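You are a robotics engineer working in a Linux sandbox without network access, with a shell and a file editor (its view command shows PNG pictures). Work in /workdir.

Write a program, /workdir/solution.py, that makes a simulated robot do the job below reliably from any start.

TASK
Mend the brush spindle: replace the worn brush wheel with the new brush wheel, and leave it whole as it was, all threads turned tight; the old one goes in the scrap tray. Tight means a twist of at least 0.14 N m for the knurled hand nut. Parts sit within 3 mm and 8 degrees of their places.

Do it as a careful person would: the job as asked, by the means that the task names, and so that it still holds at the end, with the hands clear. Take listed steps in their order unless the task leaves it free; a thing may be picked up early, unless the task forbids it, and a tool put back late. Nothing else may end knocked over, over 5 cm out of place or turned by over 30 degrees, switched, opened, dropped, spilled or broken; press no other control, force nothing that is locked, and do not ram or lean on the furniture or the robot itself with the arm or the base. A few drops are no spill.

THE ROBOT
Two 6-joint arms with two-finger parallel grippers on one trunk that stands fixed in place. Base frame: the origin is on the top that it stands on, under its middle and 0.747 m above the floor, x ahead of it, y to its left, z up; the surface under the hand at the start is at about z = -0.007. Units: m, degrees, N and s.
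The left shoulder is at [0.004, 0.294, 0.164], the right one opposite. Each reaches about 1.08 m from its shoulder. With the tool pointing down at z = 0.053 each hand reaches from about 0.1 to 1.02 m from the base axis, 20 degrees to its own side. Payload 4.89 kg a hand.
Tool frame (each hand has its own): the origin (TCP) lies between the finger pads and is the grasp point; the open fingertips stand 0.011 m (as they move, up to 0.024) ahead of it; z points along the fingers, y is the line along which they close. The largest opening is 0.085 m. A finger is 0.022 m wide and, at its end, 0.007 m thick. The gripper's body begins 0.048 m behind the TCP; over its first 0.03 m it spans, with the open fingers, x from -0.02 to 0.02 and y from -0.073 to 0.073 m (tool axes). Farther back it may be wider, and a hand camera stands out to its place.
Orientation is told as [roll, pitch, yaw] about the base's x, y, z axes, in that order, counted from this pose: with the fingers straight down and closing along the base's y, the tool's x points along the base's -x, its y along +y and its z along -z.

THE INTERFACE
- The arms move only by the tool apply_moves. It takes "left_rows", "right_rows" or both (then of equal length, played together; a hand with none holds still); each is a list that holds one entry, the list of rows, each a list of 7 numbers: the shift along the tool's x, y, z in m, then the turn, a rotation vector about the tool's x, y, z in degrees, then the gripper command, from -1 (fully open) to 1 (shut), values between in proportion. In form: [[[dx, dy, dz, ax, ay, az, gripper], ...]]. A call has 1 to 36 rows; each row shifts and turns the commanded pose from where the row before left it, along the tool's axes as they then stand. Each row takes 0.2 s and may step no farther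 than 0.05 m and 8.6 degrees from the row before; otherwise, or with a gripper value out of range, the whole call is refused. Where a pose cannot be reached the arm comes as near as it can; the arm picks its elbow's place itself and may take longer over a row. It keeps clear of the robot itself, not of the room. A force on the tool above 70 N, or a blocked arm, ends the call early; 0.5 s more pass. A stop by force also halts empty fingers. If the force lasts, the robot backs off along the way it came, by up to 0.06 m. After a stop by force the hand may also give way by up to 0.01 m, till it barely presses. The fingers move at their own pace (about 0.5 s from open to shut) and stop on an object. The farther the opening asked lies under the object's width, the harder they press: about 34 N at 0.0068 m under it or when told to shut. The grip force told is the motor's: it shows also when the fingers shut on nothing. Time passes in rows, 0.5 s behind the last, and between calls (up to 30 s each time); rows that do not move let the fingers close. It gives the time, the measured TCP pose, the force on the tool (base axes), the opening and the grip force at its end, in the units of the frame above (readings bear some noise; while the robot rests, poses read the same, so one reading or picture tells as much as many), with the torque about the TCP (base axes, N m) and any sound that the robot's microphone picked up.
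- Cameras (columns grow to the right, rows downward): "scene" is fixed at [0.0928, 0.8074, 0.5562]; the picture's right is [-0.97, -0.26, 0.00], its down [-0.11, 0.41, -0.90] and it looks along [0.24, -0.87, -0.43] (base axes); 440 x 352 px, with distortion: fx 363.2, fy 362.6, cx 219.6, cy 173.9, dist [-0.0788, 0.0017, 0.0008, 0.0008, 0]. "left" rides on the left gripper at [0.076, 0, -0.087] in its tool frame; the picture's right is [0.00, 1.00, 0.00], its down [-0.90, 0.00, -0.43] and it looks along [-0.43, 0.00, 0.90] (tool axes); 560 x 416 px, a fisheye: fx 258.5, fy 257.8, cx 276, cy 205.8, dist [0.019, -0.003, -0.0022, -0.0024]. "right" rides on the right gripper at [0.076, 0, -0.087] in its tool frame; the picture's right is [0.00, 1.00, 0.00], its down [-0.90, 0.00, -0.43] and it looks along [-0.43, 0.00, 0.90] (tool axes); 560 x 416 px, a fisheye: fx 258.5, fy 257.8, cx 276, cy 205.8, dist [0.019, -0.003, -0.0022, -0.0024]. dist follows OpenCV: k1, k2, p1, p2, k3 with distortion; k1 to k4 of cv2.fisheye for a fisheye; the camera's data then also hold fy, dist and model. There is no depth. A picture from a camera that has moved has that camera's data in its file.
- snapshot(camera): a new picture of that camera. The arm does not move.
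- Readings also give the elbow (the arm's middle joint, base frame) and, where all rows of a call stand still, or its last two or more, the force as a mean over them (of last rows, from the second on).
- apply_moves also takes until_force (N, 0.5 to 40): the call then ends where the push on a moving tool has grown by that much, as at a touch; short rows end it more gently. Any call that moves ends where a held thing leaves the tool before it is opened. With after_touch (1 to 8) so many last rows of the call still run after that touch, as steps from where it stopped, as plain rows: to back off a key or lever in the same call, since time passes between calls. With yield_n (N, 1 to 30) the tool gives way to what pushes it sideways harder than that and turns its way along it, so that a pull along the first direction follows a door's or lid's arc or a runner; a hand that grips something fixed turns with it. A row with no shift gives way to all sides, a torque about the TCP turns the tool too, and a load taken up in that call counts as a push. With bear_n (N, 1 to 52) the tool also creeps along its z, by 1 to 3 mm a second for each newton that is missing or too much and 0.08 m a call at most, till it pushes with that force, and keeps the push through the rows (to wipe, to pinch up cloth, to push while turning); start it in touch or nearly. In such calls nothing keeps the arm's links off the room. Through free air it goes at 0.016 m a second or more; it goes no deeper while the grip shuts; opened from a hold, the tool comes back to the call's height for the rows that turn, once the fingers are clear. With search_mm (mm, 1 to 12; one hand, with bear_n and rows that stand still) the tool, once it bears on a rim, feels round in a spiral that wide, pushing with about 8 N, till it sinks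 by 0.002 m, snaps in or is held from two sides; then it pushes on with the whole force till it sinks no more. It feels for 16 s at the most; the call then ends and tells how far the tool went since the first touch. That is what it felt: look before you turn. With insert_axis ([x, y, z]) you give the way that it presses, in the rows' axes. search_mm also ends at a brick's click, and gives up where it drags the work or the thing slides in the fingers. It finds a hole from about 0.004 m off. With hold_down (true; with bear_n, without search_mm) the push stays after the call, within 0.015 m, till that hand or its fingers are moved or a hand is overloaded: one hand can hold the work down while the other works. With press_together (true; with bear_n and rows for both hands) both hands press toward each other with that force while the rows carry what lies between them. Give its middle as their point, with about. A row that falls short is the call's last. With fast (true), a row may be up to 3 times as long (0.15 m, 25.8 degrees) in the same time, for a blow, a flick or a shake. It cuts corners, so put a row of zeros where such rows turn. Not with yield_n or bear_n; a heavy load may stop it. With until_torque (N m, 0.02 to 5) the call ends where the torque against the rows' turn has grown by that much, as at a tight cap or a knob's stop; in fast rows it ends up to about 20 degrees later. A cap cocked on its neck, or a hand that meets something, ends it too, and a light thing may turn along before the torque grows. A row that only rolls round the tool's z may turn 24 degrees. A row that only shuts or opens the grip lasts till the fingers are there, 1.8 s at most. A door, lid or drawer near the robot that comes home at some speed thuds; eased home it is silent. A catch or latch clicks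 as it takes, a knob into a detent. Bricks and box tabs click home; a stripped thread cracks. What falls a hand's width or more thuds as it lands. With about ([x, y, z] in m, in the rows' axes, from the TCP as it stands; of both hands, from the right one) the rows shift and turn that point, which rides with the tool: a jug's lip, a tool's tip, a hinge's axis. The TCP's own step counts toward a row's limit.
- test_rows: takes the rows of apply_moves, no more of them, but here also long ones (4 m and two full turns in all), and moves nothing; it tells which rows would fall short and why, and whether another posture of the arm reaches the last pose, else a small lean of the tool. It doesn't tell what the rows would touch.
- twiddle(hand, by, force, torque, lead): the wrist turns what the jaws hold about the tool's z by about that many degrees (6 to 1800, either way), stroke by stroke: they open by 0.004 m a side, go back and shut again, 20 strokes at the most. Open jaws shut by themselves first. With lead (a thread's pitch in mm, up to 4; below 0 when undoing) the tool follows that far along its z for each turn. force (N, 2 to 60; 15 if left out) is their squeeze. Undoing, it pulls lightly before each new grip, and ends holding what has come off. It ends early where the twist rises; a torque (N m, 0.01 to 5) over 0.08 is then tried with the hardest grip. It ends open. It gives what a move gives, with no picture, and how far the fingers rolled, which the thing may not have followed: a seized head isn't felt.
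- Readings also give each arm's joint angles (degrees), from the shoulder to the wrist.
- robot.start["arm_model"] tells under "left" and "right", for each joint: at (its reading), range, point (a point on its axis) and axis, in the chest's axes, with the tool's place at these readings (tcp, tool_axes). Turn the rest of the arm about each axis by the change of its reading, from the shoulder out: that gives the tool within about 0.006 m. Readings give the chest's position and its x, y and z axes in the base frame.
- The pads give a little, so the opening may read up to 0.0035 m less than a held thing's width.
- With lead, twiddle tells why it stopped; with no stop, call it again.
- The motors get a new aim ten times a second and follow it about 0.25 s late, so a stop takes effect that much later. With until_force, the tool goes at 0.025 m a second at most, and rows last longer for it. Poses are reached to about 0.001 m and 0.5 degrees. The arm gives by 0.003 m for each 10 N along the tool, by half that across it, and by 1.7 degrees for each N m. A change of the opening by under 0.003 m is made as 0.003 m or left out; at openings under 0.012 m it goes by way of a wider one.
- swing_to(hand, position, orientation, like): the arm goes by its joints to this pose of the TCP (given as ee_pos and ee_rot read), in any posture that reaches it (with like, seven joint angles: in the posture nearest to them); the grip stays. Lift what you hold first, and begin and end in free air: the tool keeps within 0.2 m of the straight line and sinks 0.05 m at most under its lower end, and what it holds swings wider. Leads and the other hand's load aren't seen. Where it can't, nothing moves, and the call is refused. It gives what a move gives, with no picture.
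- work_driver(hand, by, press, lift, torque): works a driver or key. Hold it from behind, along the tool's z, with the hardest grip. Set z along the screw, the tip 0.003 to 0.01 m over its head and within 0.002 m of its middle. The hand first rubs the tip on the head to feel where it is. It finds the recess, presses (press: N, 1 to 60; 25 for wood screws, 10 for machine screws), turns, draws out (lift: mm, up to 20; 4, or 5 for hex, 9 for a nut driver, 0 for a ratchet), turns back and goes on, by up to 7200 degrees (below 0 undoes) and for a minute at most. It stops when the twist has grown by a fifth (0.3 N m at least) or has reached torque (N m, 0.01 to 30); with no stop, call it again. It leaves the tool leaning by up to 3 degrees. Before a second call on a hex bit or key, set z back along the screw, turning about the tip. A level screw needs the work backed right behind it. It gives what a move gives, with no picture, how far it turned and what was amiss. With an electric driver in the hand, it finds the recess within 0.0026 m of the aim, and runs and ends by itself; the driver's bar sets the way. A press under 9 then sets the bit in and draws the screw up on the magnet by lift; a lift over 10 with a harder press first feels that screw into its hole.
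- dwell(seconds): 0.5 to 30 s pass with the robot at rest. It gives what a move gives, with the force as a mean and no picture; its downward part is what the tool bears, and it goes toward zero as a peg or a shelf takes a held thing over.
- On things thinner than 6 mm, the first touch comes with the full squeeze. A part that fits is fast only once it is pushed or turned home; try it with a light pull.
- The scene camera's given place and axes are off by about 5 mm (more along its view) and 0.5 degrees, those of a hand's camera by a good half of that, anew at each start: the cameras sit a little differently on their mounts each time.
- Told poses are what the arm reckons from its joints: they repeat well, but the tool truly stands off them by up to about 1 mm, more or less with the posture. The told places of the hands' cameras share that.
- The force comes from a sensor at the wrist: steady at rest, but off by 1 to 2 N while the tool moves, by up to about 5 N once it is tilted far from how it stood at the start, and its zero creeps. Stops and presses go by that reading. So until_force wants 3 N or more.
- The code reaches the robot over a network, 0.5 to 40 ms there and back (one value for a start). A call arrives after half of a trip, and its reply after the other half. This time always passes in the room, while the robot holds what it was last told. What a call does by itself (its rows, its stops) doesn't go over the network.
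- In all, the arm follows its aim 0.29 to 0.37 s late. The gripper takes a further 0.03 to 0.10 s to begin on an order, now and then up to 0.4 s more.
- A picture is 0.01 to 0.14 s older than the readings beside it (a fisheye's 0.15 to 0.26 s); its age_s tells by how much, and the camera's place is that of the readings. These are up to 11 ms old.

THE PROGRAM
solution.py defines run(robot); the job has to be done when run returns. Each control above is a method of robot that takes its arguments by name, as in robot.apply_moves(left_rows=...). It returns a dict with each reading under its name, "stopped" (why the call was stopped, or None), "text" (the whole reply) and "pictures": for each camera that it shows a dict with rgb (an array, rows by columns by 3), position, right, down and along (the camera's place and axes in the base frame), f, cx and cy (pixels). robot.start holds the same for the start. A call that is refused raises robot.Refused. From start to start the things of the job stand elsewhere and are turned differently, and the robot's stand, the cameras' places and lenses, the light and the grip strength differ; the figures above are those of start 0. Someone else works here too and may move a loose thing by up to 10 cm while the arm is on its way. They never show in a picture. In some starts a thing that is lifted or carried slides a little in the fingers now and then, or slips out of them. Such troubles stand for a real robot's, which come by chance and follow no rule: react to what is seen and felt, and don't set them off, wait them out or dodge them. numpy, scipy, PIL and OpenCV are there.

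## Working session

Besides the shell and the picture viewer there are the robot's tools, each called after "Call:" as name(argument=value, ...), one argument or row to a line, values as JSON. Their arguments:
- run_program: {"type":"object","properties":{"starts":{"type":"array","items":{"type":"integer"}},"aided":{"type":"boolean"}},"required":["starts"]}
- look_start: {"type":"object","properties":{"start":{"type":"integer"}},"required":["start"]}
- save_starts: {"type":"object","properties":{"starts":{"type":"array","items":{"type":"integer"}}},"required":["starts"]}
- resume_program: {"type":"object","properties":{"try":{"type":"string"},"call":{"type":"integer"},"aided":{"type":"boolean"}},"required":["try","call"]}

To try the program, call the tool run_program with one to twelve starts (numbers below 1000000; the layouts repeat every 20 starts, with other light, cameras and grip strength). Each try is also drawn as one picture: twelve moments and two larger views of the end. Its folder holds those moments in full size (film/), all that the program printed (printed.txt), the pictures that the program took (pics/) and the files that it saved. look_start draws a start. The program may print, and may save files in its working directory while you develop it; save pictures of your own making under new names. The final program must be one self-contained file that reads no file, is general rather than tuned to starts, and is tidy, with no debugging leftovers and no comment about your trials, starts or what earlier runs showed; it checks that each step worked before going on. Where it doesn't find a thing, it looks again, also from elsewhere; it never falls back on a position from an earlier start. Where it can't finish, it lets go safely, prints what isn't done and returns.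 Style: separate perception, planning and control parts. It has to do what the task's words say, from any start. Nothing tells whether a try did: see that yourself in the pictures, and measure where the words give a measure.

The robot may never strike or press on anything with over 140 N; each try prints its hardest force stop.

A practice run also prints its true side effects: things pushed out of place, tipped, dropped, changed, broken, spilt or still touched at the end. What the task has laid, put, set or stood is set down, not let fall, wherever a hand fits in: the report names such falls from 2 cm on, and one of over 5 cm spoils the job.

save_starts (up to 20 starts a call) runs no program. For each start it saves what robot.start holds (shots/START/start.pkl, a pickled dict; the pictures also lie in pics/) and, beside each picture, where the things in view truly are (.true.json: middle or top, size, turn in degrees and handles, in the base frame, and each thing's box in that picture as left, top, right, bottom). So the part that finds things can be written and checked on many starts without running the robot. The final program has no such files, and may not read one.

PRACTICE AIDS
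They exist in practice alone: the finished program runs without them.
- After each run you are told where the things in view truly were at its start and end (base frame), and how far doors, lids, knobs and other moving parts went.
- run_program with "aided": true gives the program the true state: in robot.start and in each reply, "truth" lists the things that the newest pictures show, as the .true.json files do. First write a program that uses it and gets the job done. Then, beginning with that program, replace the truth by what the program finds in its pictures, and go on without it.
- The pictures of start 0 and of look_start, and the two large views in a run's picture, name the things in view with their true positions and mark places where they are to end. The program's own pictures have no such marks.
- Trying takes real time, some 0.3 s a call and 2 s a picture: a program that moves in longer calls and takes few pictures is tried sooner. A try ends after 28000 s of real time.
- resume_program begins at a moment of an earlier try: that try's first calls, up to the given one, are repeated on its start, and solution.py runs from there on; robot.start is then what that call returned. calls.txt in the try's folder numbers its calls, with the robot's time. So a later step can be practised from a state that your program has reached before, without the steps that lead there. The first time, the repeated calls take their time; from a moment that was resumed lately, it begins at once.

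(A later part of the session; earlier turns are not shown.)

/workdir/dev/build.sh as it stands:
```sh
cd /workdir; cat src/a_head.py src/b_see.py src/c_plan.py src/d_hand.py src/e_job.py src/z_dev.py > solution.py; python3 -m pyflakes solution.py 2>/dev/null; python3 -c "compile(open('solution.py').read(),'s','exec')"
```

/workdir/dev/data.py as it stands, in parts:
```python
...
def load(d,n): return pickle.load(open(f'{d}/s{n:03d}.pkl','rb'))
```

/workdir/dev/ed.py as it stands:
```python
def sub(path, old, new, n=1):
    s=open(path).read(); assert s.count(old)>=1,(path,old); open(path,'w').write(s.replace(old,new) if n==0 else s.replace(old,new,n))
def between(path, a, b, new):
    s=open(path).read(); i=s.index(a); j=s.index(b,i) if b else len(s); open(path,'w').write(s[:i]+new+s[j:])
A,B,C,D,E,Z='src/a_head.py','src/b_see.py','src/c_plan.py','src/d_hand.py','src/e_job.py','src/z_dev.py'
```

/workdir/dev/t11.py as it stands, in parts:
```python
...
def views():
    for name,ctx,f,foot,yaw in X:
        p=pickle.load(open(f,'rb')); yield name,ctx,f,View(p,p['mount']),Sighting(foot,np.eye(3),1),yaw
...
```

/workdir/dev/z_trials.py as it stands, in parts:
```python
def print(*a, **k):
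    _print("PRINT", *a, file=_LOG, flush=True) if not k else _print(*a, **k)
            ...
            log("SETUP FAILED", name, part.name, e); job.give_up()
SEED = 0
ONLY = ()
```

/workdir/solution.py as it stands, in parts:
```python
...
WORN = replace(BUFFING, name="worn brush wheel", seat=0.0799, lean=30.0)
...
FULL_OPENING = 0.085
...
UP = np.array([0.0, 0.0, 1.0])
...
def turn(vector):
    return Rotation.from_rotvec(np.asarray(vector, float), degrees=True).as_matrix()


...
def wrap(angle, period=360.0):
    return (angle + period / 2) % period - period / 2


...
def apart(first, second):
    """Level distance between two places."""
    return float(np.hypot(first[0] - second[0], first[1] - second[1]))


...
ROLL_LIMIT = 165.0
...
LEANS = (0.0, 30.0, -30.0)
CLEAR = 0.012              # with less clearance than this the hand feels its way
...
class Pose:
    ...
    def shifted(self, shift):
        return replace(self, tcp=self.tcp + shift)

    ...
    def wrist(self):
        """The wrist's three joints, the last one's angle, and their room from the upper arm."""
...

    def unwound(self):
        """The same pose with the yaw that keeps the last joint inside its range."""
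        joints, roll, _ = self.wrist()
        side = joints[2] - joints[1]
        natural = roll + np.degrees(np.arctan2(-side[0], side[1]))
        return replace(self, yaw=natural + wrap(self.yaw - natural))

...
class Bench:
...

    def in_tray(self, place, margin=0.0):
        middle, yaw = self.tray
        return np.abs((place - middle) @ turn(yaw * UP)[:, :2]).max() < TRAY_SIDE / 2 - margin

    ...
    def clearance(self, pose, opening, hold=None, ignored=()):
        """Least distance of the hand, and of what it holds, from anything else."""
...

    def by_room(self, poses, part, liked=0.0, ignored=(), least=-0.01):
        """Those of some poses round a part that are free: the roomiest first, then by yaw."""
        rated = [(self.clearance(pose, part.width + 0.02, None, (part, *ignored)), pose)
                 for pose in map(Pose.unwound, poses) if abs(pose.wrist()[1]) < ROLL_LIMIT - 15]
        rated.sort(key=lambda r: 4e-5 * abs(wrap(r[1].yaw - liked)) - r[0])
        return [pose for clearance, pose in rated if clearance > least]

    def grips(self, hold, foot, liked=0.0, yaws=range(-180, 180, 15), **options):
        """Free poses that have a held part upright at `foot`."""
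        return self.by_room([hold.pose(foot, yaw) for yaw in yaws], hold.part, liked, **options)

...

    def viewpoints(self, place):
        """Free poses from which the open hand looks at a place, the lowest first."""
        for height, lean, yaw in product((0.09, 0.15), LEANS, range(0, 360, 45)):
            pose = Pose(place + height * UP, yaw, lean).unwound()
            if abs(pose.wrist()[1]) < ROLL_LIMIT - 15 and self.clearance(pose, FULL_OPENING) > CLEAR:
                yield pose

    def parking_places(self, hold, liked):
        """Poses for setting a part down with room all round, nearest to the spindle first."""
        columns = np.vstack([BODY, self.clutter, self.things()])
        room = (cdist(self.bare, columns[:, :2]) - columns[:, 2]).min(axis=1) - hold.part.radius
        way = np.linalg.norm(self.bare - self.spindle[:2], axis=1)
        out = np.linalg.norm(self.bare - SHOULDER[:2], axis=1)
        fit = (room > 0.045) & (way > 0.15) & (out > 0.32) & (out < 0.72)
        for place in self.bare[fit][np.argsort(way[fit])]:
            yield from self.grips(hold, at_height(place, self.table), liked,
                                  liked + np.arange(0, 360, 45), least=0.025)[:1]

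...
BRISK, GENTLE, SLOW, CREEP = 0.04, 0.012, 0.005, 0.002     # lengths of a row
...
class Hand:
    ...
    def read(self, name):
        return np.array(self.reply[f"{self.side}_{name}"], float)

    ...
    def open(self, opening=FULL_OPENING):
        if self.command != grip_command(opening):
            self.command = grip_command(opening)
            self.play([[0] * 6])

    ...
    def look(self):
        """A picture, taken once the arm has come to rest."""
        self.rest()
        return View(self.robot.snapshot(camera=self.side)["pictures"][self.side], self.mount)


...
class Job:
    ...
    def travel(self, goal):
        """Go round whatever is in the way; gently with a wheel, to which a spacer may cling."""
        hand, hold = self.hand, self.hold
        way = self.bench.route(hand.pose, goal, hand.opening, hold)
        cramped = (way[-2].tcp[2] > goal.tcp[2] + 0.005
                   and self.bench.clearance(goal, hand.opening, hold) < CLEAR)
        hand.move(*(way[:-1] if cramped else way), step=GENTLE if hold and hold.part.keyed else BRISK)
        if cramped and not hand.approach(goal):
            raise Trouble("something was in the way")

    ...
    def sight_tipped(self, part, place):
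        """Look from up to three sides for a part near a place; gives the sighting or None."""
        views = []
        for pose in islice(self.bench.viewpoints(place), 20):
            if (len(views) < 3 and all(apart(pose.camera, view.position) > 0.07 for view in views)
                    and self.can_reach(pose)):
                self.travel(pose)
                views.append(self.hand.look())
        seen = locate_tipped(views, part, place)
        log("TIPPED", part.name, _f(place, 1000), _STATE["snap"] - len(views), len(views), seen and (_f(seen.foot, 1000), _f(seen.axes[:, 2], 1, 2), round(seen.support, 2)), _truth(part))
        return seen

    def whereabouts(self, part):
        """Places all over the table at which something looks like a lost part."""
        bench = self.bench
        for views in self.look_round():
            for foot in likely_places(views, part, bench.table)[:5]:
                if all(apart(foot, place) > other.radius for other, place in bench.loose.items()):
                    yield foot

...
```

```bash
cd /workdir; python3 - <<'E'
exec(open('dev/ed.py').read())
between(C,"    def viewpoints","    def parking_places",'''    def viewpoints(self, place):
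        """Free poses, well apart, from which the open hand sees a place past the spindle."""
        cameras, aside = [], min(apart(place, self.spindle), 0.08)
        for height, side, lean, yaw in product((0.09, 0.15), (0.0, 0.08, -0.08), LEANS,
                                               range(0, 360, 45)):
            pose = Pose(place + turn(yaw * UP) @ (0.0, side, height), yaw, lean).unwound()
            if (apart(0.7 * place + 0.3 * pose.camera, self.spindle) > aside and pose.in_range()
                    and all(apart(pose.camera, other) > 0.07 for other in cameras)
                    and self.clearance(pose, FULL_OPENING) > CLEAR):
                cameras.append(pose.camera)
                yield pose

''')
between(C,"    def by_room","    def grips",'''    def by_room(self, poses, part, liked=0.0, ignored=(), least=-0.01):
        """The poses round a part that are free from above: the roomiest first, then by yaw."""
        rated = [([self.clearance(pose.shifted(rise * UP), part.width + 0.02, None, (part, *ignored))
                   for rise in (0.0, 0.03)], pose)
                 for pose in map(Pose.unwound, poses) if pose.in_range()]
        rated.sort(key=lambda r: 4e-5 * abs(wrap(r[1].yaw - liked)) - np.mean(r[0]))
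        return [pose for clearances, pose in rated if min(clearances) > least]

''')
sub(C,'''    def unwound(self):''','''    def in_range(self):
        """Whether the last joint has some way left to both sides."""
        return abs(self.wrist()[1]) < ROLL_LIMIT - 15

    def unwound(self):''')
between(E,"        views = []\n        for pose in islice(self.bench.viewpoints","        seen = locate_tipped",'''        views = []
        for pose in islice(filter(self.can_reach, self.bench.viewpoints(place)), 3):
            self.travel(pose)
            views.append(self.hand.look())
''')
sub(E,'''                if all(apart(foot, place) > other.radius for other, place in bench.loose.items()):
''','''                if not bench.is_taken(foot):
''')
sub(C,'''    def in_tray(self''','''    def is_taken(self, place):
        """Whether the stack or a known part is at a place."""
        return (apart(place, self.spindle) < WORN.radius
                or any(apart(place, foot) < part.radius for part, foot in self.loose.items()))

    def in_tray(self''')
sub(E,'''"""Go round whatever is in the way; gently with a wheel, to which a spacer may cling."""''','''"""Go round whatever is in the way, gently with a part, and by feel into tight places."""''')
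sub(E,"step=GENTLE if hold and hold.part.keyed else BRISK)","step=GENTLE if hold else BRISK)")
sub('dev/z_trials.py','ONLY = ()','ONLY = ("plate", "plate edge")')
sub('dev/z_trials.py','SEED = 0','SEED = 1')
E
sh dev/build.sh; cat >> solution.py <<'E'
_job_run = _run
E
cat dev/z_trials.py | grep -v "^def print\|^    _print(\"PRINT" >> solution.py; cat >> solution.py <<'E'
_trial_run = _run
def _run(robot):
    x = robot.start["right_ee_pos"]
    (_trial_run if x[1] < -0.25 or (abs(x[0] - 0.45) < 0.006 and abs(x[1] + 0.14) < 0.006) or (abs(x[0] - 0.47) < 0.006 and abs(x[1] - 0.01) < 0.006) else _job_run)(robot)
E
for s in 37 40 42; do head -2 runs/028_start$s/log.txt | tail -1 | cut -c1-100; done; python3 -c "
import pickle
for i in (17,0,2): print(pickle.load(open(f'shots/{i}/start.pkl','rb'))['left_ee_pos'])"
```

```text
1 t2.7 attempt>survey>move [479.0 620.6 393.2] [0.1 -0.1 0.0] F [0.1 0.0 0.0] Tz 0.0 op 0.0851 0.0  
1 t2.3 attempt>survey>move [538.4 157.6 356.3] [0.0 0.0 0.0] F [0.0 0.0 0.2] Tz 0.0 op 0.0851 0.1   
1 t2.5 attempt>survey>move [496.8 261.4 446.8] [0.0 0.0 0.0] F [-0.2 -0.2 -0.1] Tz 0.0 op 0.0851 0.0
[0.3853, 0.408, 0.4388]
[0.4656, 0.0918, 0.4003]
[0.4652, 0.3133, 0.4147]
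```

```bash
cd /workdir && cat dev/build.sh && wc -l src/*.py && cat src/a_head.py src/b_see.py
```

```text
cd /workdir; cat src/a_head.py src/b_see.py src/c_plan.py src/d_hand.py src/e_job.py src/z_dev.py > solution.py; python3 -m pyflakes solution.py 2>/dev/null; python3 -c "compile(open('solution.py').read(),'s','exec')"
  129 src/a_head.py
  469 src/b_see.py
  325 src/c_plan.py
  144 src/d_hand.py
  561 src/e_job.py
   66 src/z_dev.py
 1694 total
"""Replace the worn brush wheel on the brush spindle.

The left hand takes off the end cap, the hand nut, the flange, the buffing wheel and the
spacer and parks them on the table, lays the worn wheel in the scrap tray, and builds the
stack up again with the new wheel. The right arm only moves out of the way.

Lengths are in metres, angles in degrees, places in the base frame unless told otherwise.
The place of a part is the middle of its underside, called its foot.
"""
from contextlib import suppress
from dataclasses import astuple, dataclass, replace
from functools import partial
from itertools import combinations, islice, product

import cv2
import numpy as np
from scipy import ndimage
from scipy.optimize import least_squares
from scipy.spatial.distance import cdist
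from scipy.spatial.transform import Rotation
from scipy.stats import circmean

# =======================================================================================
# The parts and the hand
# =======================================================================================


@dataclass(frozen=True)
class Part:
    name: str
    radius: float          # outermost radius
    height: float
    seat: float            # height of its foot above the table when it is on the spindle
    width: float           # opening of the jaws that hold it
    tips: float            # height of the fingertips above its foot when it is held
    rims: tuple = ()       # (radius, height) of the circles that show on its upper face
    profile: tuple = ()    # (radius, height) of the circles that make its silhouette
    keyed: bool = False    # a wheel: hexagonal bore, held by its hub
    lean: float = 0.0      # of the hand, to let the pin pass the palm far down the shaft


CAP = Part("end cap", 0.0103, 0.016, 0.1677, 0.0197, 0.0012,
           profile=((0.0099, 0.0003), (0.0102, 0.0100), (0.0088, 0.0130), (0.0060, 0.0151),
                    (0.0020, 0.0160)))
NUT = Part("hand nut", 0.0175, 0.014, 0.1505, 0.0342, 0.0022,
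           profile=((0.0163, 0.0005), (0.0163, 0.0135)))
FLANGE = Part("clamp flange", 0.0227, 0.009, 0.1408, 0.0448, 0.0010,
              rims=((0.0222, 0.0088), (0.0090, 0.009)))
SPACER = Part("spacer", 0.0155, 0.011, 0.1049, 0.0303, 0.0026,
              rims=((0.0146, 0.011), (0.0090, 0.011)),
              profile=((0.0152, 0.0008), (0.0152, 0.0102), (0.0145, 0.011)))
LOWER_SPACER = replace(SPACER, name="lower spacer", seat=0.069)
BUFFING = Part("buffing wheel", 0.0455, 0.025, 0.1158, 0.0385, 0.0162,
               rims=((0.0190, 0.0246),), keyed=True)
WORN = replace(BUFFING, name="worn brush wheel", seat=0.0799, lean=30.0)
NEW = replace(WORN, name="new brush wheel")

PIN_TOP = 0.1757           # heights above the table
SHAFT_TOP = 0.144          # where the hexagonal shaft ends
THREAD_TOP = 0.1597        # foot of the nut where its thread starts
PITCH = 0.0015
PLATE_SIDES = np.array([0.15, 0.12])                   # of the spindle's stand
PLATE_TOP = 0.016
TRAY_SIDE = 0.14
TRAY_FLOOR = 0.004
TRAY_RIM = 0.022

FULL_OPENING = 0.085
CAMERA = np.array([0.076, 0.0, -0.087])                # in the tool's frame
ON_CAP = 0.0397            # TCP over the end cap's foot when the shut fingers touch its top
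UP = np.array([0.0, 0.0, 1.0])
LEVEL = np.eye(3)[:2]
FINGERS_DOWN = np.diag([-1.0, 1.0, -1.0])


class Trouble(Exception):
    """A step did not work."""


def turn(vector):
    return Rotation.from_rotvec(np.asarray(vector, float), degrees=True).as_matrix()


def turn_between(first, second):
    """Rotation vector, in the first's axes, that leads from one orientation to another."""
    return Rotation.from_matrix(first.T @ second).as_rotvec(degrees=True)


def attitude(yaw=0.0, lean=0.0, roll=0.0):
    """Tool axes as columns. A positive lean brings the camera over the fingertips."""
    return Rotation.from_euler("xyz", [roll, lean, yaw], degrees=True).as_matrix() @ FINGERS_DOWN


def wrap(angle, period=360.0):
    return (angle + period / 2) % period - period / 2


def unit(vectors):
    return vectors / np.maximum(np.linalg.norm(vectors, axis=-1, keepdims=True), 1e-12)


def crossing(lines):
    """The point nearest to some lines, each a point and a direction."""
    across = [np.eye(3) - np.outer(way, way) for _, way in lines]
    return np.linalg.solve(sum(across), sum(a @ start for a, (start, _) in zip(across, lines)))


def rectangle(sides, yaw):
    """Points along a level rectangle round the origin."""
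    steps = np.linspace(-0.5, 0.5, 11)
    points = [(x, y) for x, y in product(steps, steps) if max(abs(x), abs(y)) == 0.5]
    return np.multiply(points, sides) @ turn(yaw * UP).T[:2]


def at_height(place, z):
    return np.array([place[0], place[1], z], float)


def apart(first, second):
    """Level distance between two places."""
    return float(np.hypot(first[0] - second[0], first[1] - second[1]))


def fingertip_reach(opening):
    """How far the fingertips stand ahead of the TCP."""
    return float(np.interp(opening, [0.0, 0.02, 0.03, 0.04, 0.05, 0.06, 0.085],
                           [0.0237, 0.0240, 0.0233, 0.0224, 0.0207, 0.0186, 0.0106]))


# =======================================================================================
# Perception
# =======================================================================================


class View:
    """A picture of the hand's fisheye camera, with a correction for the camera's mount."""

    def __init__(self, picture, mount=np.zeros(6)):
        self.picture = picture
        self.rgb = cv2.GaussianBlur(np.asarray(picture["rgb"], np.float32), (0, 0), 0.7)
        self.focal = np.array([picture["f"], picture.get("fy", picture["f"])])
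        self.middle = np.array([picture["cx"], picture["cy"]])
        self.dist = np.asarray(picture["dist"], float)
        self.remount(mount)
        self.mat_level, self.mat_green = self._mat_colour()

    def _mat_colour(self):
        """Brightness and greenness of the table's mat, the yardstick for other colours."""
        colours = self.rgb[:int(self.middle[1]):4, ::4].reshape(-1, 3)
        red, green, blue = np.log(colours + 6.0).T
        mat = (green > red + 0.05) & (green > blue) & (colours[:, 1] > 40)
        if mat.sum() < 100:
            return 120.0, 0.2
        return np.median(colours[mat].mean(axis=1)), np.median((green - (red + blue) / 2)[mat])

    def remount(self, mount):
        """The mount's error is a shift and a rotation vector in the camera's axes."""
        told = np.column_stack([self.picture[key] for key in ("right", "down", "along")])
        self.position = np.asarray(self.picture["position"]) + told @ mount[:3]
        self.axes = told @ turn(mount[3:])

    def _bend(self, angle):
        return angle * (1 + sum(k * angle ** (2 * i + 2) for i, k in enumerate(self.dist)))

    def project(self, points):
        local = (np.asarray(points) - self.position) @ self.axes
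        off_axis = np.maximum(np.linalg.norm(local[..., :2], axis=-1, keepdims=True), 1e-9)
        angle = np.minimum(np.arctan2(off_axis, local[..., 2:]), 1.4)
        return self.middle + self.focal * local[..., :2] / off_axis * self._bend(angle)

    def ray(self, pixel):
        offset = (np.asarray(pixel) - self.middle) / self.focal
        angles = np.linspace(0, 1.4, 281)
        angle = np.interp(np.linalg.norm(offset), self._bend(angles), angles)
        return self.axes @ np.append(unit(offset) * np.sin(angle), np.cos(angle))

    def sample(self, pixels):
        flat = np.asarray(pixels, np.float32).reshape(-1, pixels.shape[-2], 2)
        colours = cv2.remap(self.rgb, flat, None, cv2.INTER_LINEAR,
                            borderMode=cv2.BORDER_REPLICATE)
        return colours.reshape(pixels.shape[:-1] + (3,))

    def shows(self, pixels):
        """Which pixels lie inside the lens's circle and clear of the open fingers."""
        across, down = np.moveaxis((pixels - self.middle) / self.focal, -1, 0)
        between_fingers = (np.abs(across) < 0.26) & (down < 0.48)
        return ((np.hypot(across, down) < 1.03) & (pixels[..., 1] > 1)
                & ((down < 0.09) | between_fingers))

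    def colours_at(self, points):
        pixels = self.project(points)
        return self.sample(pixels), self.shows(pixels)


def circle(radius, height, count):
    """Points and tangents of a circle round a part's axis."""
    angle = np.linspace(0, 2 * np.pi, count, endpoint=False)
    cos, sin = np.cos(angle), np.sin(angle)
    return (np.column_stack([radius * cos, radius * sin, np.full(count, height)]),
            np.column_stack([-sin, cos, np.zeros(count)]))


def edge_normals(view, points, tangents):
    pixels = view.project(points)
    along = unit(view.project(points + 1e-4 * tangents) - pixels)
    return pixels, np.stack([-along[..., 1], along[..., 0]], axis=-1)


def visible_edges(view, part, foot, axes, count=72):
    """Points and tangents, in the part's own axes, of the edges that the view should show."""
    from_above = (view.position - foot) @ axes[:, 2] > part.height / 2
    edges = [circle(radius, height if from_above else part.height - height, count)
             for radius, height in part.rims]
    if part.profile:
        rings = np.array([circle(*ring, count)[0] for ring in part.profile])
        tangents = circle(1.0, 0.0, count)[1]
        pixels, normals = edge_normals(view, foot + rings @ axes.T, tangents @ axes.T)
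        outermost = np.argmax(np.sum(pixels * normals[0], axis=-1), axis=0)
        edges.append((rings[outermost, np.arange(count)], tangents))
    return np.vstack([e[0] for e in edges]), np.vstack([e[1] for e in edges])


@dataclass
class Outline:
    """Points on a part's edges and their pixels in one view."""
    view: View
    points: np.ndarray
    pixels: np.ndarray
    normals: np.ndarray
    weights: np.ndarray = 1.0

    def gaps(self, foot, axes):
        """How far off the pixels, across the edges, the points are with the part in a pose."""
        offsets = self.view.project(foot + self.points @ axes.T) - self.pixels
        return np.sum(offsets * self.normals, axis=1)

    def edge_strength(self, offsets):
        """Change of colour across the outline, and a level that puts dark and bright on a par."""
        outer, inner = (self.view.sample(self.pixels + offsets + side * self.normals)
                        for side in (0.8, -0.8))
        level = np.sqrt(np.mean(outer + inner, axis=-1) / 2 + 15)
        return np.linalg.norm(outer - inner, axis=-1), level

    def shifted_onto_edges(self, radians):
        """The outline, moved as a whole to where it lies best on the picture's edges."""
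        reach = min(60, round(radians * self.view.focal[0]))
        steps = np.arange(-reach, reach + 0.5)
        shifts = np.stack(np.meshgrid(steps, steps), axis=-1).reshape(-1, 1, 2)
        change, level = self.edge_strength(shifts)
        best = np.argmax(np.tanh(change / level / 3.0).mean(axis=1))
        return replace(self, pixels=self.pixels + shifts[best])

    def snapped(self, reach):
        """The outline with each pixel on the strongest edge nearby, weighted by its contrast."""
        steps = np.arange(-reach - 0.25, reach + 0.3, 0.25)
        change, level = self.edge_strength(steps[:, None, None] * self.normals)
        inner = change[1:-1]
        peaks = np.where((inner >= change[:-2]) & (inner >= change[2:]), inner, 0.0)
        best = np.argmax(peaks * np.exp(-0.5 * (steps[1:-1, None] / reach) ** 2), axis=0)
        columns = np.arange(len(self.pixels))
        contrast = peaks[best, columns] / level[best + 1, columns]
        return replace(self, pixels=self.pixels + steps[best + 1, None] * self.normals,
                       weights=np.clip(contrast - 0.4, 0.0, 1.0))


@dataclass
class Sighting:
    foot: np.ndarray
    axes: np.ndarray
    support: float         # share of the outline that lies on edges of the picture


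def fit_part(views, part, foot, shifts, reach, axes=None, keep=None):
    """Fit a part's outline to some pictures, searching `reach` metres round `foot`.

    It may move along the directions `shifts`. It stays upright, unless `axes` are given to
    begin with. `keep` picks, from the outline's offsets from the foot, those that nothing hides.
    """
    shifts = np.asarray(shifts, float)

    def pose(state):
        place = foot + state[:len(shifts)] @ shifts / 1000
        if axes is None:
            return place, np.eye(3)
        tipped = axes @ turn([*state[-2:], 0.0])
        return place + (axes - tipped)[:, 2] * part.height, tipped

    def outlines(state):
        place, tipped = pose(state)
        for view in views:
            points, tangents = visible_edges(view, part, place, tipped)
            if keep is not None:
                kept = keep(points @ tipped.T)
                points, tangents = points[kept], tangents[kept]
            yield Outline(view, points,
                          *edge_normals(view, place + points @ tipped.T, tangents @ tipped.T))

    def misfit(state, targets):
        place, tipped = pose(state)
        return np.concatenate([target.gaps(place, tipped) * target.weights for target in targets]
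                              + [0.02 * state])

    state = np.zeros(len(shifts) + 2 * (axes is not None))
    drawn = [outline.shifted_onto_edges(reach / np.linalg.norm(foot - outline.view.position))
             for outline in outlines(state)]
    state = least_squares(misfit, state, args=[drawn]).x
    for window in (3.0, 2.0, 1.5):
        state = least_squares(misfit, state, loss="cauchy", f_scale=0.6,
                              args=[[outline.snapped(window) for outline in drawn]]).x
        drawn = list(outlines(state))
    support = [np.mean(target.weights * (np.abs(target.gaps(*pose(state))) < 1.1))
               for target in (outline.snapped(2.5) for outline in drawn)]
    return Sighting(*pose(state), float(np.mean(support)))


def rough_corner(view, top):
    """Direction of a corner of the bore in a hub's top, from the ripple of its edge."""
    outward = circle(1.0, 0.0, 72)[0]
    radii = np.arange(0.0065, 0.012, 0.0001)
    colours = view.colours_at(top + radii[:, None, None] * outward)[0]
    face = ndimage.median_filter(colours[-10:].mean(axis=0), (13, 1), mode="wrap")
    unlike = np.linalg.norm(colours - face, axis=-1) / np.linalg.norm(face, axis=-1)
    edge = np.maximum.accumulate(ramp(unlike, 0.1, 0.22)[::-1]).sum(axis=0) * 0.0001
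    ripple = np.clip(edge - ndimage.median_filter(edge, 13, mode="wrap"), -0.0007, 0.0007)
    return np.degrees(np.angle(ripple @ (outward[:, 0] + 1j * outward[:, 1]) ** 6)) / 6


def bore_corner(view, wheel, foot):
    """Direction of a corner of a wheel's bore, from the slant of its six flats."""
    top = fit_part([view], wheel, foot, LEVEL, 0.002).foot + wheel.height * UP
    corner = rough_corner(view, top)
    radii = np.arange(0.007, 0.0096, 0.0002)[:, None, None, None]
    spans = np.linspace(-0.0026, 0.0026, 27)[:, None, None]
    for _ in range(2):
        outward = circle(1.0, 0.0, 6)[0] @ turn((corner + 30) * UP).T
        colours = view.colours_at(top + radii * outward + spans * np.cross(UP, outward))[0]
        across, along = np.gradient(colours, axis=(0, 1))
        squares = (across + 1j * along) ** 2
        flats = squares.sum(axis=(0, 1, 3)) / (np.abs(squares).sum(axis=(0, 1, 3)) + 1e-9)
        slants = np.degrees(np.angle(flats)) / 2
        weights = (np.abs(slants) < 15) / (1.01 - np.abs(flats)) ** 2 + 1e-6
        corner += np.average(slants, weights=weights)
    return corner


def ramp(value, low, high):
    return np.clip((value - low) / (high - low), 0.0, 1.0)


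def tint(view, colours, name):
    """How well colours, 0 to 1, match a named surface."""
    red, green, blue = np.moveaxis(np.log(colours + 6.0), -1, 0)
    warm, yellow = red - green, green - blue
    greenness = (yellow - warm) / 2
    light = colours.mean(axis=-1) / view.mat_level
    mat = ramp(greenness / view.mat_green, 0.3, 0.55) * ramp(warm, 0.02, -0.04)
    grey = (1 - mat) * ramp(warm, 0.35, 0.22) * ramp(yellow, 0.45, 0.3)
    return {
        "mat": mat * ramp(light, 0.3, 0.4),
        "red": ramp(warm, 0.3, 0.55) * ramp(yellow, 0.45, 0.25),
        "rust": ramp(warm, 0.25, 0.45) * ramp(yellow, 0.1, 0.3),
        "wood": ramp(warm + yellow, 0.15, 0.3) * ramp(warm, 0.7, 0.5) * ramp(warm, -0.03, 0.03),
        "brass": ramp(yellow, 0.3, 0.55) * ramp(warm, 0.65, 0.5) * ramp(warm, -0.08, 0.0),
        "pale": grey * ramp(light, 0.45, 0.7),
        "dark": (1 - mat * ramp(light, 0.2, 0.35)) * ramp(warm, 0.35, 0.22) * ramp(light, 0.9, 0.65),
        "grey": grey,
    }[name]


# Rings by which a part is known from above: inner and outer radius, height above its foot,
# surface, and whether that surface is wanted (1) or counts against it (below 0).
LOOKS = {
    CAP: ((0.0, 0.009, 0.010, "red", 1), (0.014, 0.020, 0.010, "red", -1)),
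    NUT: ((0.007, 0.016, 0.012, "dark", 1), (0.022, 0.028, 0.008, "dark", -0.9)),
    FLANGE: ((0.011, 0.021, 0.009, "pale", 1), (0.026, 0.032, 0.007, "pale", -1)),
    SPACER: ((0.009, 0.015, 0.011, "brass", 1), (0.020, 0.026, 0.008, "brass", -1)),
    BUFFING: ((0.024, 0.043, 0.015, "pale", 1), (0.011, 0.018, 0.025, "wood", 1),
              (0.051, 0.058, 0.010, "pale", -0.7)),
    WORN: ((0.024, 0.043, 0.015, "grey", 1), (0.011, 0.018, 0.025, "wood", 1),
           (0.024, 0.043, 0.015, "pale", -0.8)),
    NEW: ((0.024, 0.043, 0.015, "rust", 1), (0.011, 0.018, 0.025, "wood", 1),
          (0.051, 0.058, 0.010, "rust", -0.5)),
}
LOOKS[LOWER_SPACER] = LOOKS[SPACER]
WORK_LOW, WORK_HIGH = np.array([-0.05, -0.5]), np.array([0.85, 0.75])


class Grid:
    """Square cells on a level plane."""

    def __init__(self, low, high, step):
        self.step = step
        axes = [np.arange(a, b, step) for a, b in zip(low, high)]
        self.xy = np.stack(np.meshgrid(*axes, indexing="ij"), axis=-1)

    @classmethod
    def around(cls, place, reach, step):
        return cls(place[:2] - reach, place[:2] + reach, step)

    def distance(self, place):
        return np.linalg.norm(self.xy - place[:2], axis=-1)

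    def tint(self, view, z, name):
        """The match of each cell with a surface, and which cells the view shows."""
        colours, shown = view.colours_at(np.dstack([self.xy, np.full(self.xy.shape[:2], z)]))
        return (tint(view, colours, name) * shown).astype(np.float32), shown

    def mean_under(self, values, reach, shape):
        """Mean of the values under a shape, given by a test of x and y, laid on each cell."""
        cells = int(reach / self.step) + 1
        kernel = shape(*np.mgrid[-cells:cells + 1, -cells:cells + 1] * self.step)
        return cv2.filter2D(values, -1, kernel / kernel.sum(), borderType=cv2.BORDER_CONSTANT)

    def peaks(self, score, least, count):
        tops = (score == ndimage.maximum_filter(score, int(0.03 / self.step))) & (score > least)
        found = []
        for index in np.argsort(-score[tops]):
            place = self.xy[tops][index]
            if len(found) < count and all(apart(place, other) > 0.015 for _, other in found):
                near = (self.distance(place) < 0.012) & (score > 0.9 * score[tops][index])
                found.append((float(score[tops][index]), self.xy[near].mean(axis=0)))
        return found


def spot_part(view, part, z, grid, count=1):
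    """Likely places of a part with its foot at height z, as (score, foot), best first."""
    score = 1.0
    for inner, outer, height, name, wanted in LOOKS[part]:
        share = grid.mean_under(grid.tint(view, z + height, name)[0], outer,
                                lambda x, y: (np.hypot(x, y) >= inner) & (np.hypot(x, y) <= outer))
        score = score * (share if wanted > 0 else 1 + wanted * share)
    return [(value, at_height(place, z)) for value, place in grid.peaks(score, 0.2, count)]


def colour_match(view, part, foot, axes=np.eye(3)):
    """How well, 0 to 1, the view shows a part's own colours at a place."""
    match = 1.0
    for inner, outer, height, name, wanted in LOOKS[part]:
        if wanted > 0:
            rings = np.array([circle(r, height, 36)[0] for r in np.linspace(inner, outer, 5)])
            colours, shown = view.colours_at(foot + rings @ axes.T)
            match *= np.mean(tint(view, colours, name) * shown)
    return match


def locate_part(view, part, place, heights, reach=0.12, shifts=LEVEL):
    """An upright part near a place, with its foot at one of the heights, or None.

    It is known by its colours and by its outline.
    """
    grid = Grid.around(place, reach + part.radius + 0.015, 0.001)
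    starts = [at_height(place, z) for z in heights]
    starts += [foot for z in heights for _, foot in spot_part(view, part, z, grid, 3)
               if apart(foot, place) < reach]
    fits = [fit_part([view], part, foot, shifts, 0.004) for foot in starts]
    return max((seen for seen in fits
                if seen.support > 0.52 and colour_match(view, part, seen.foot) > 0.25),
               key=lambda seen: seen.support - 0.1 * (apart(seen.foot, place) > 0.002),
               default=None)


def locate_tipped(views, part, place):
    """A part near a place, however it lies, from views of several sides; or None."""
    grid = Grid.around(place, 0.05 + part.radius, 0.001)
    lines = [(view.position, unit(foot + part.height * UP - view.position))
             for view in views for _, foot in spot_part(view, part, place[2], grid)]
    if len(lines) < 2:
        return None
    top, fits = crossing(lines), []
    for lean, yaw in [(0, 0), *product((25, 50) if part.keyed else (30, 60, 90), range(0, 360, 20))]:
        axes = attitude(yaw, lean) @ FINGERS_DOWN
        foot = top - (axes[:, 2] + UP) * part.height / 2
        fits.append(fit_part(views, part, foot, np.eye(3), 0.4 * part.width, axes))
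    seen = max(fits, key=lambda seen: seen.support)
    seen = fit_part(views, part, seen.foot, np.eye(3), 0.001, seen.axes)
    match = np.mean([colour_match(view, part, seen.foot, seen.axes) for view in views])
    near = apart(seen.foot, place) < 0.05 and -0.006 < seen.foot[2] - place[2] < 0.05
    return seen if near and seen.support > 0.68 and match > 0.6 else None


def sight_held_part(view, part, foot, yaw):
    """A part between the fingers, which hide its sides and leave it free only along their width."""
    along, across, _ = turn(yaw * UP).T
    return fit_part([view], part, foot, [along], 0.004,
                    keep=lambda offsets: np.abs(offsets @ across) < 0.4 * part.width)


def likely_places(views, part, table):
    """Places on the table where the views agree that a part lies, best first."""
    grid = Grid(WORK_LOW, WORK_HIGH, 0.0025)
    spots = [spot for view in views for spot in spot_part(view, part, table, grid, 5)]
    votes = []
    for _, foot in spots:
        scores, feet = zip(*(spot for spot in spots if apart(foot, spot[1]) < 0.012))
        votes.append((sum(scores), np.median(feet, axis=0)))
    places = []
    for vote, foot in sorted(votes, key=lambda v: -v[0]):
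        if vote > 0.6 and all(apart(foot, other) > 0.025 for other in places):
            places.append(foot)
    return places


def find_spindle(views):
    """Foot of the end cap: the red knob on a pale wheel on which the sight lines agree."""
    rough = CAP.seat
    grid = Grid(WORK_LOW, WORK_HIGH, 0.002)
    lines = [(view, unit(foot + 0.01 * UP - view.position))
             for view in views for _, foot in spot_part(view, CAP, rough, grid, 4)]
    wheel = circle(0.036, BUFFING.seat + 0.015 - CAP.seat - 0.01, 24)[0]
    best, found = 0.9, None
    for pair in combinations(lines, 2):
        if np.linalg.norm(np.cross(pair[0][1], pair[1][1])) < 0.1:
            continue
        point = crossing([(view.position, ray) for view, ray in pair])
        if abs(point[2] - 0.01 - rough) > 0.04:
            continue
        score = sum(tint(view, view.colours_at(point + wheel)[0], "pale").mean()
                    for view, ray in lines
                    if np.linalg.norm(np.cross(ray, point - view.position)) < 0.006)
        if score > best:
            best, found = score, point - 0.01 * UP
    return found


def plate_yaw(views, spindle):
    """Direction of the long sides of the stand's plate, which is a darker green than the mat."""
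    def brightness(yaw, margin):
        points = spindle + rectangle(PLATE_SIDES + 2 * margin, yaw) + PLATE_TOP * UP
        colours = [view.colours_at(points)[0] for view in views]
        return np.max([tint(view, seen, "mat") * seen.mean(axis=-1) / view.mat_level
                       for view, seen in zip(views, colours)], axis=0).mean()

    return max(range(0, 180, 2), key=lambda yaw: brightness(yaw, 0.006) - brightness(yaw, -0.004))


def find_tray(views, table):
    """Middle of the scrap tray's floor and the direction of a side, or None."""
    grid = Grid(WORK_LOW, WORK_HIGH, 0.003)
    orange = np.max([grid.tint(view, table + 0.015, "rust")[0] for view in views], axis=0)
    half = TRAY_SIDE / 2
    best, found = 0.4, None
    for yaw in range(0, 90, 5):
        cos, sin = np.cos(np.radians(yaw)), np.sin(np.radians(yaw))

        def frame(middle, width):
            return grid.mean_under(orange, 0.125, lambda x, y: np.abs(np.maximum(
                np.abs(x * cos + y * sin), np.abs(y * cos - x * sin)) - middle) < width / 2)

        for score, place in grid.peaks(frame(half - 0.009, 0.018) - frame(half + 0.008, 0.014),
                                       best, 1):
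            best, found = score, (at_height(place, table + TRAY_FLOOR), yaw)
    return found


def bare_table(views, table):
    """A grid, and the cells of it in which some view shows the table's mat."""
    grid = Grid(WORK_LOW, WORK_HIGH, 0.005)
    bare = np.max([grid.tint(view, table, "mat")[0] for view in views], axis=0) > 0.5
    labels, _ = ndimage.label(ndimage.binary_opening(ndimage.median_filter(bare, 3)))
    sizes = np.bincount(labels.ravel(), minlength=2)
    return grid, labels == 1 + np.argmax(sizes[1:])


def calibrate(views, foot, height_known=False):
    """The error of the camera's mount and the end cap's foot, from views all round it."""
    freedom = np.array([0.001, 0.001, 0.0 if height_known else 0.001])
    spread = np.array([0.005] * 3 + [0.6] * 3)
    mount = np.zeros(6)
    middle = 0.008 * UP
    for by_outline in (False, True):
        sights = []
        for view in views:
            view.remount(mount)
            if by_outline:
                across = np.linalg.svd((foot - view.position)[None])[2][1:]
                seen = locate_part(view, CAP, foot, [foot[2]], 0.008, across)
                places = [seen.foot] if seen else []
            else:
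                places = [p for _, p in spot_part(view, CAP, foot[2], Grid.around(foot, 0.06, 0.001))]
            sights += [(view, view.project(place + middle)) for place in places]
        if len(sights) < 5:
            raise Trouble("the end cap was not seen from enough sides")

        def misses(state):
            rows = [0.3 * state[:6]]
            for view, pixel in sights:
                view.remount(state[:6] * spread)
                aim = foot + middle + state[6:] * freedom - view.position
                rows.append(np.cross(view.ray(pixel), aim) / 0.0003)
            return np.concatenate(rows)

        result = least_squares(misses, np.zeros(9), loss="soft_l1")
        mount, foot = result.x[:6] * spread, foot + result.x[6:] * freedom
    if np.median(np.linalg.norm(result.fun[6:].reshape(-1, 3), axis=1)) > 2.0:
        raise Trouble("the views of the end cap do not agree")
    return mount, foot
```

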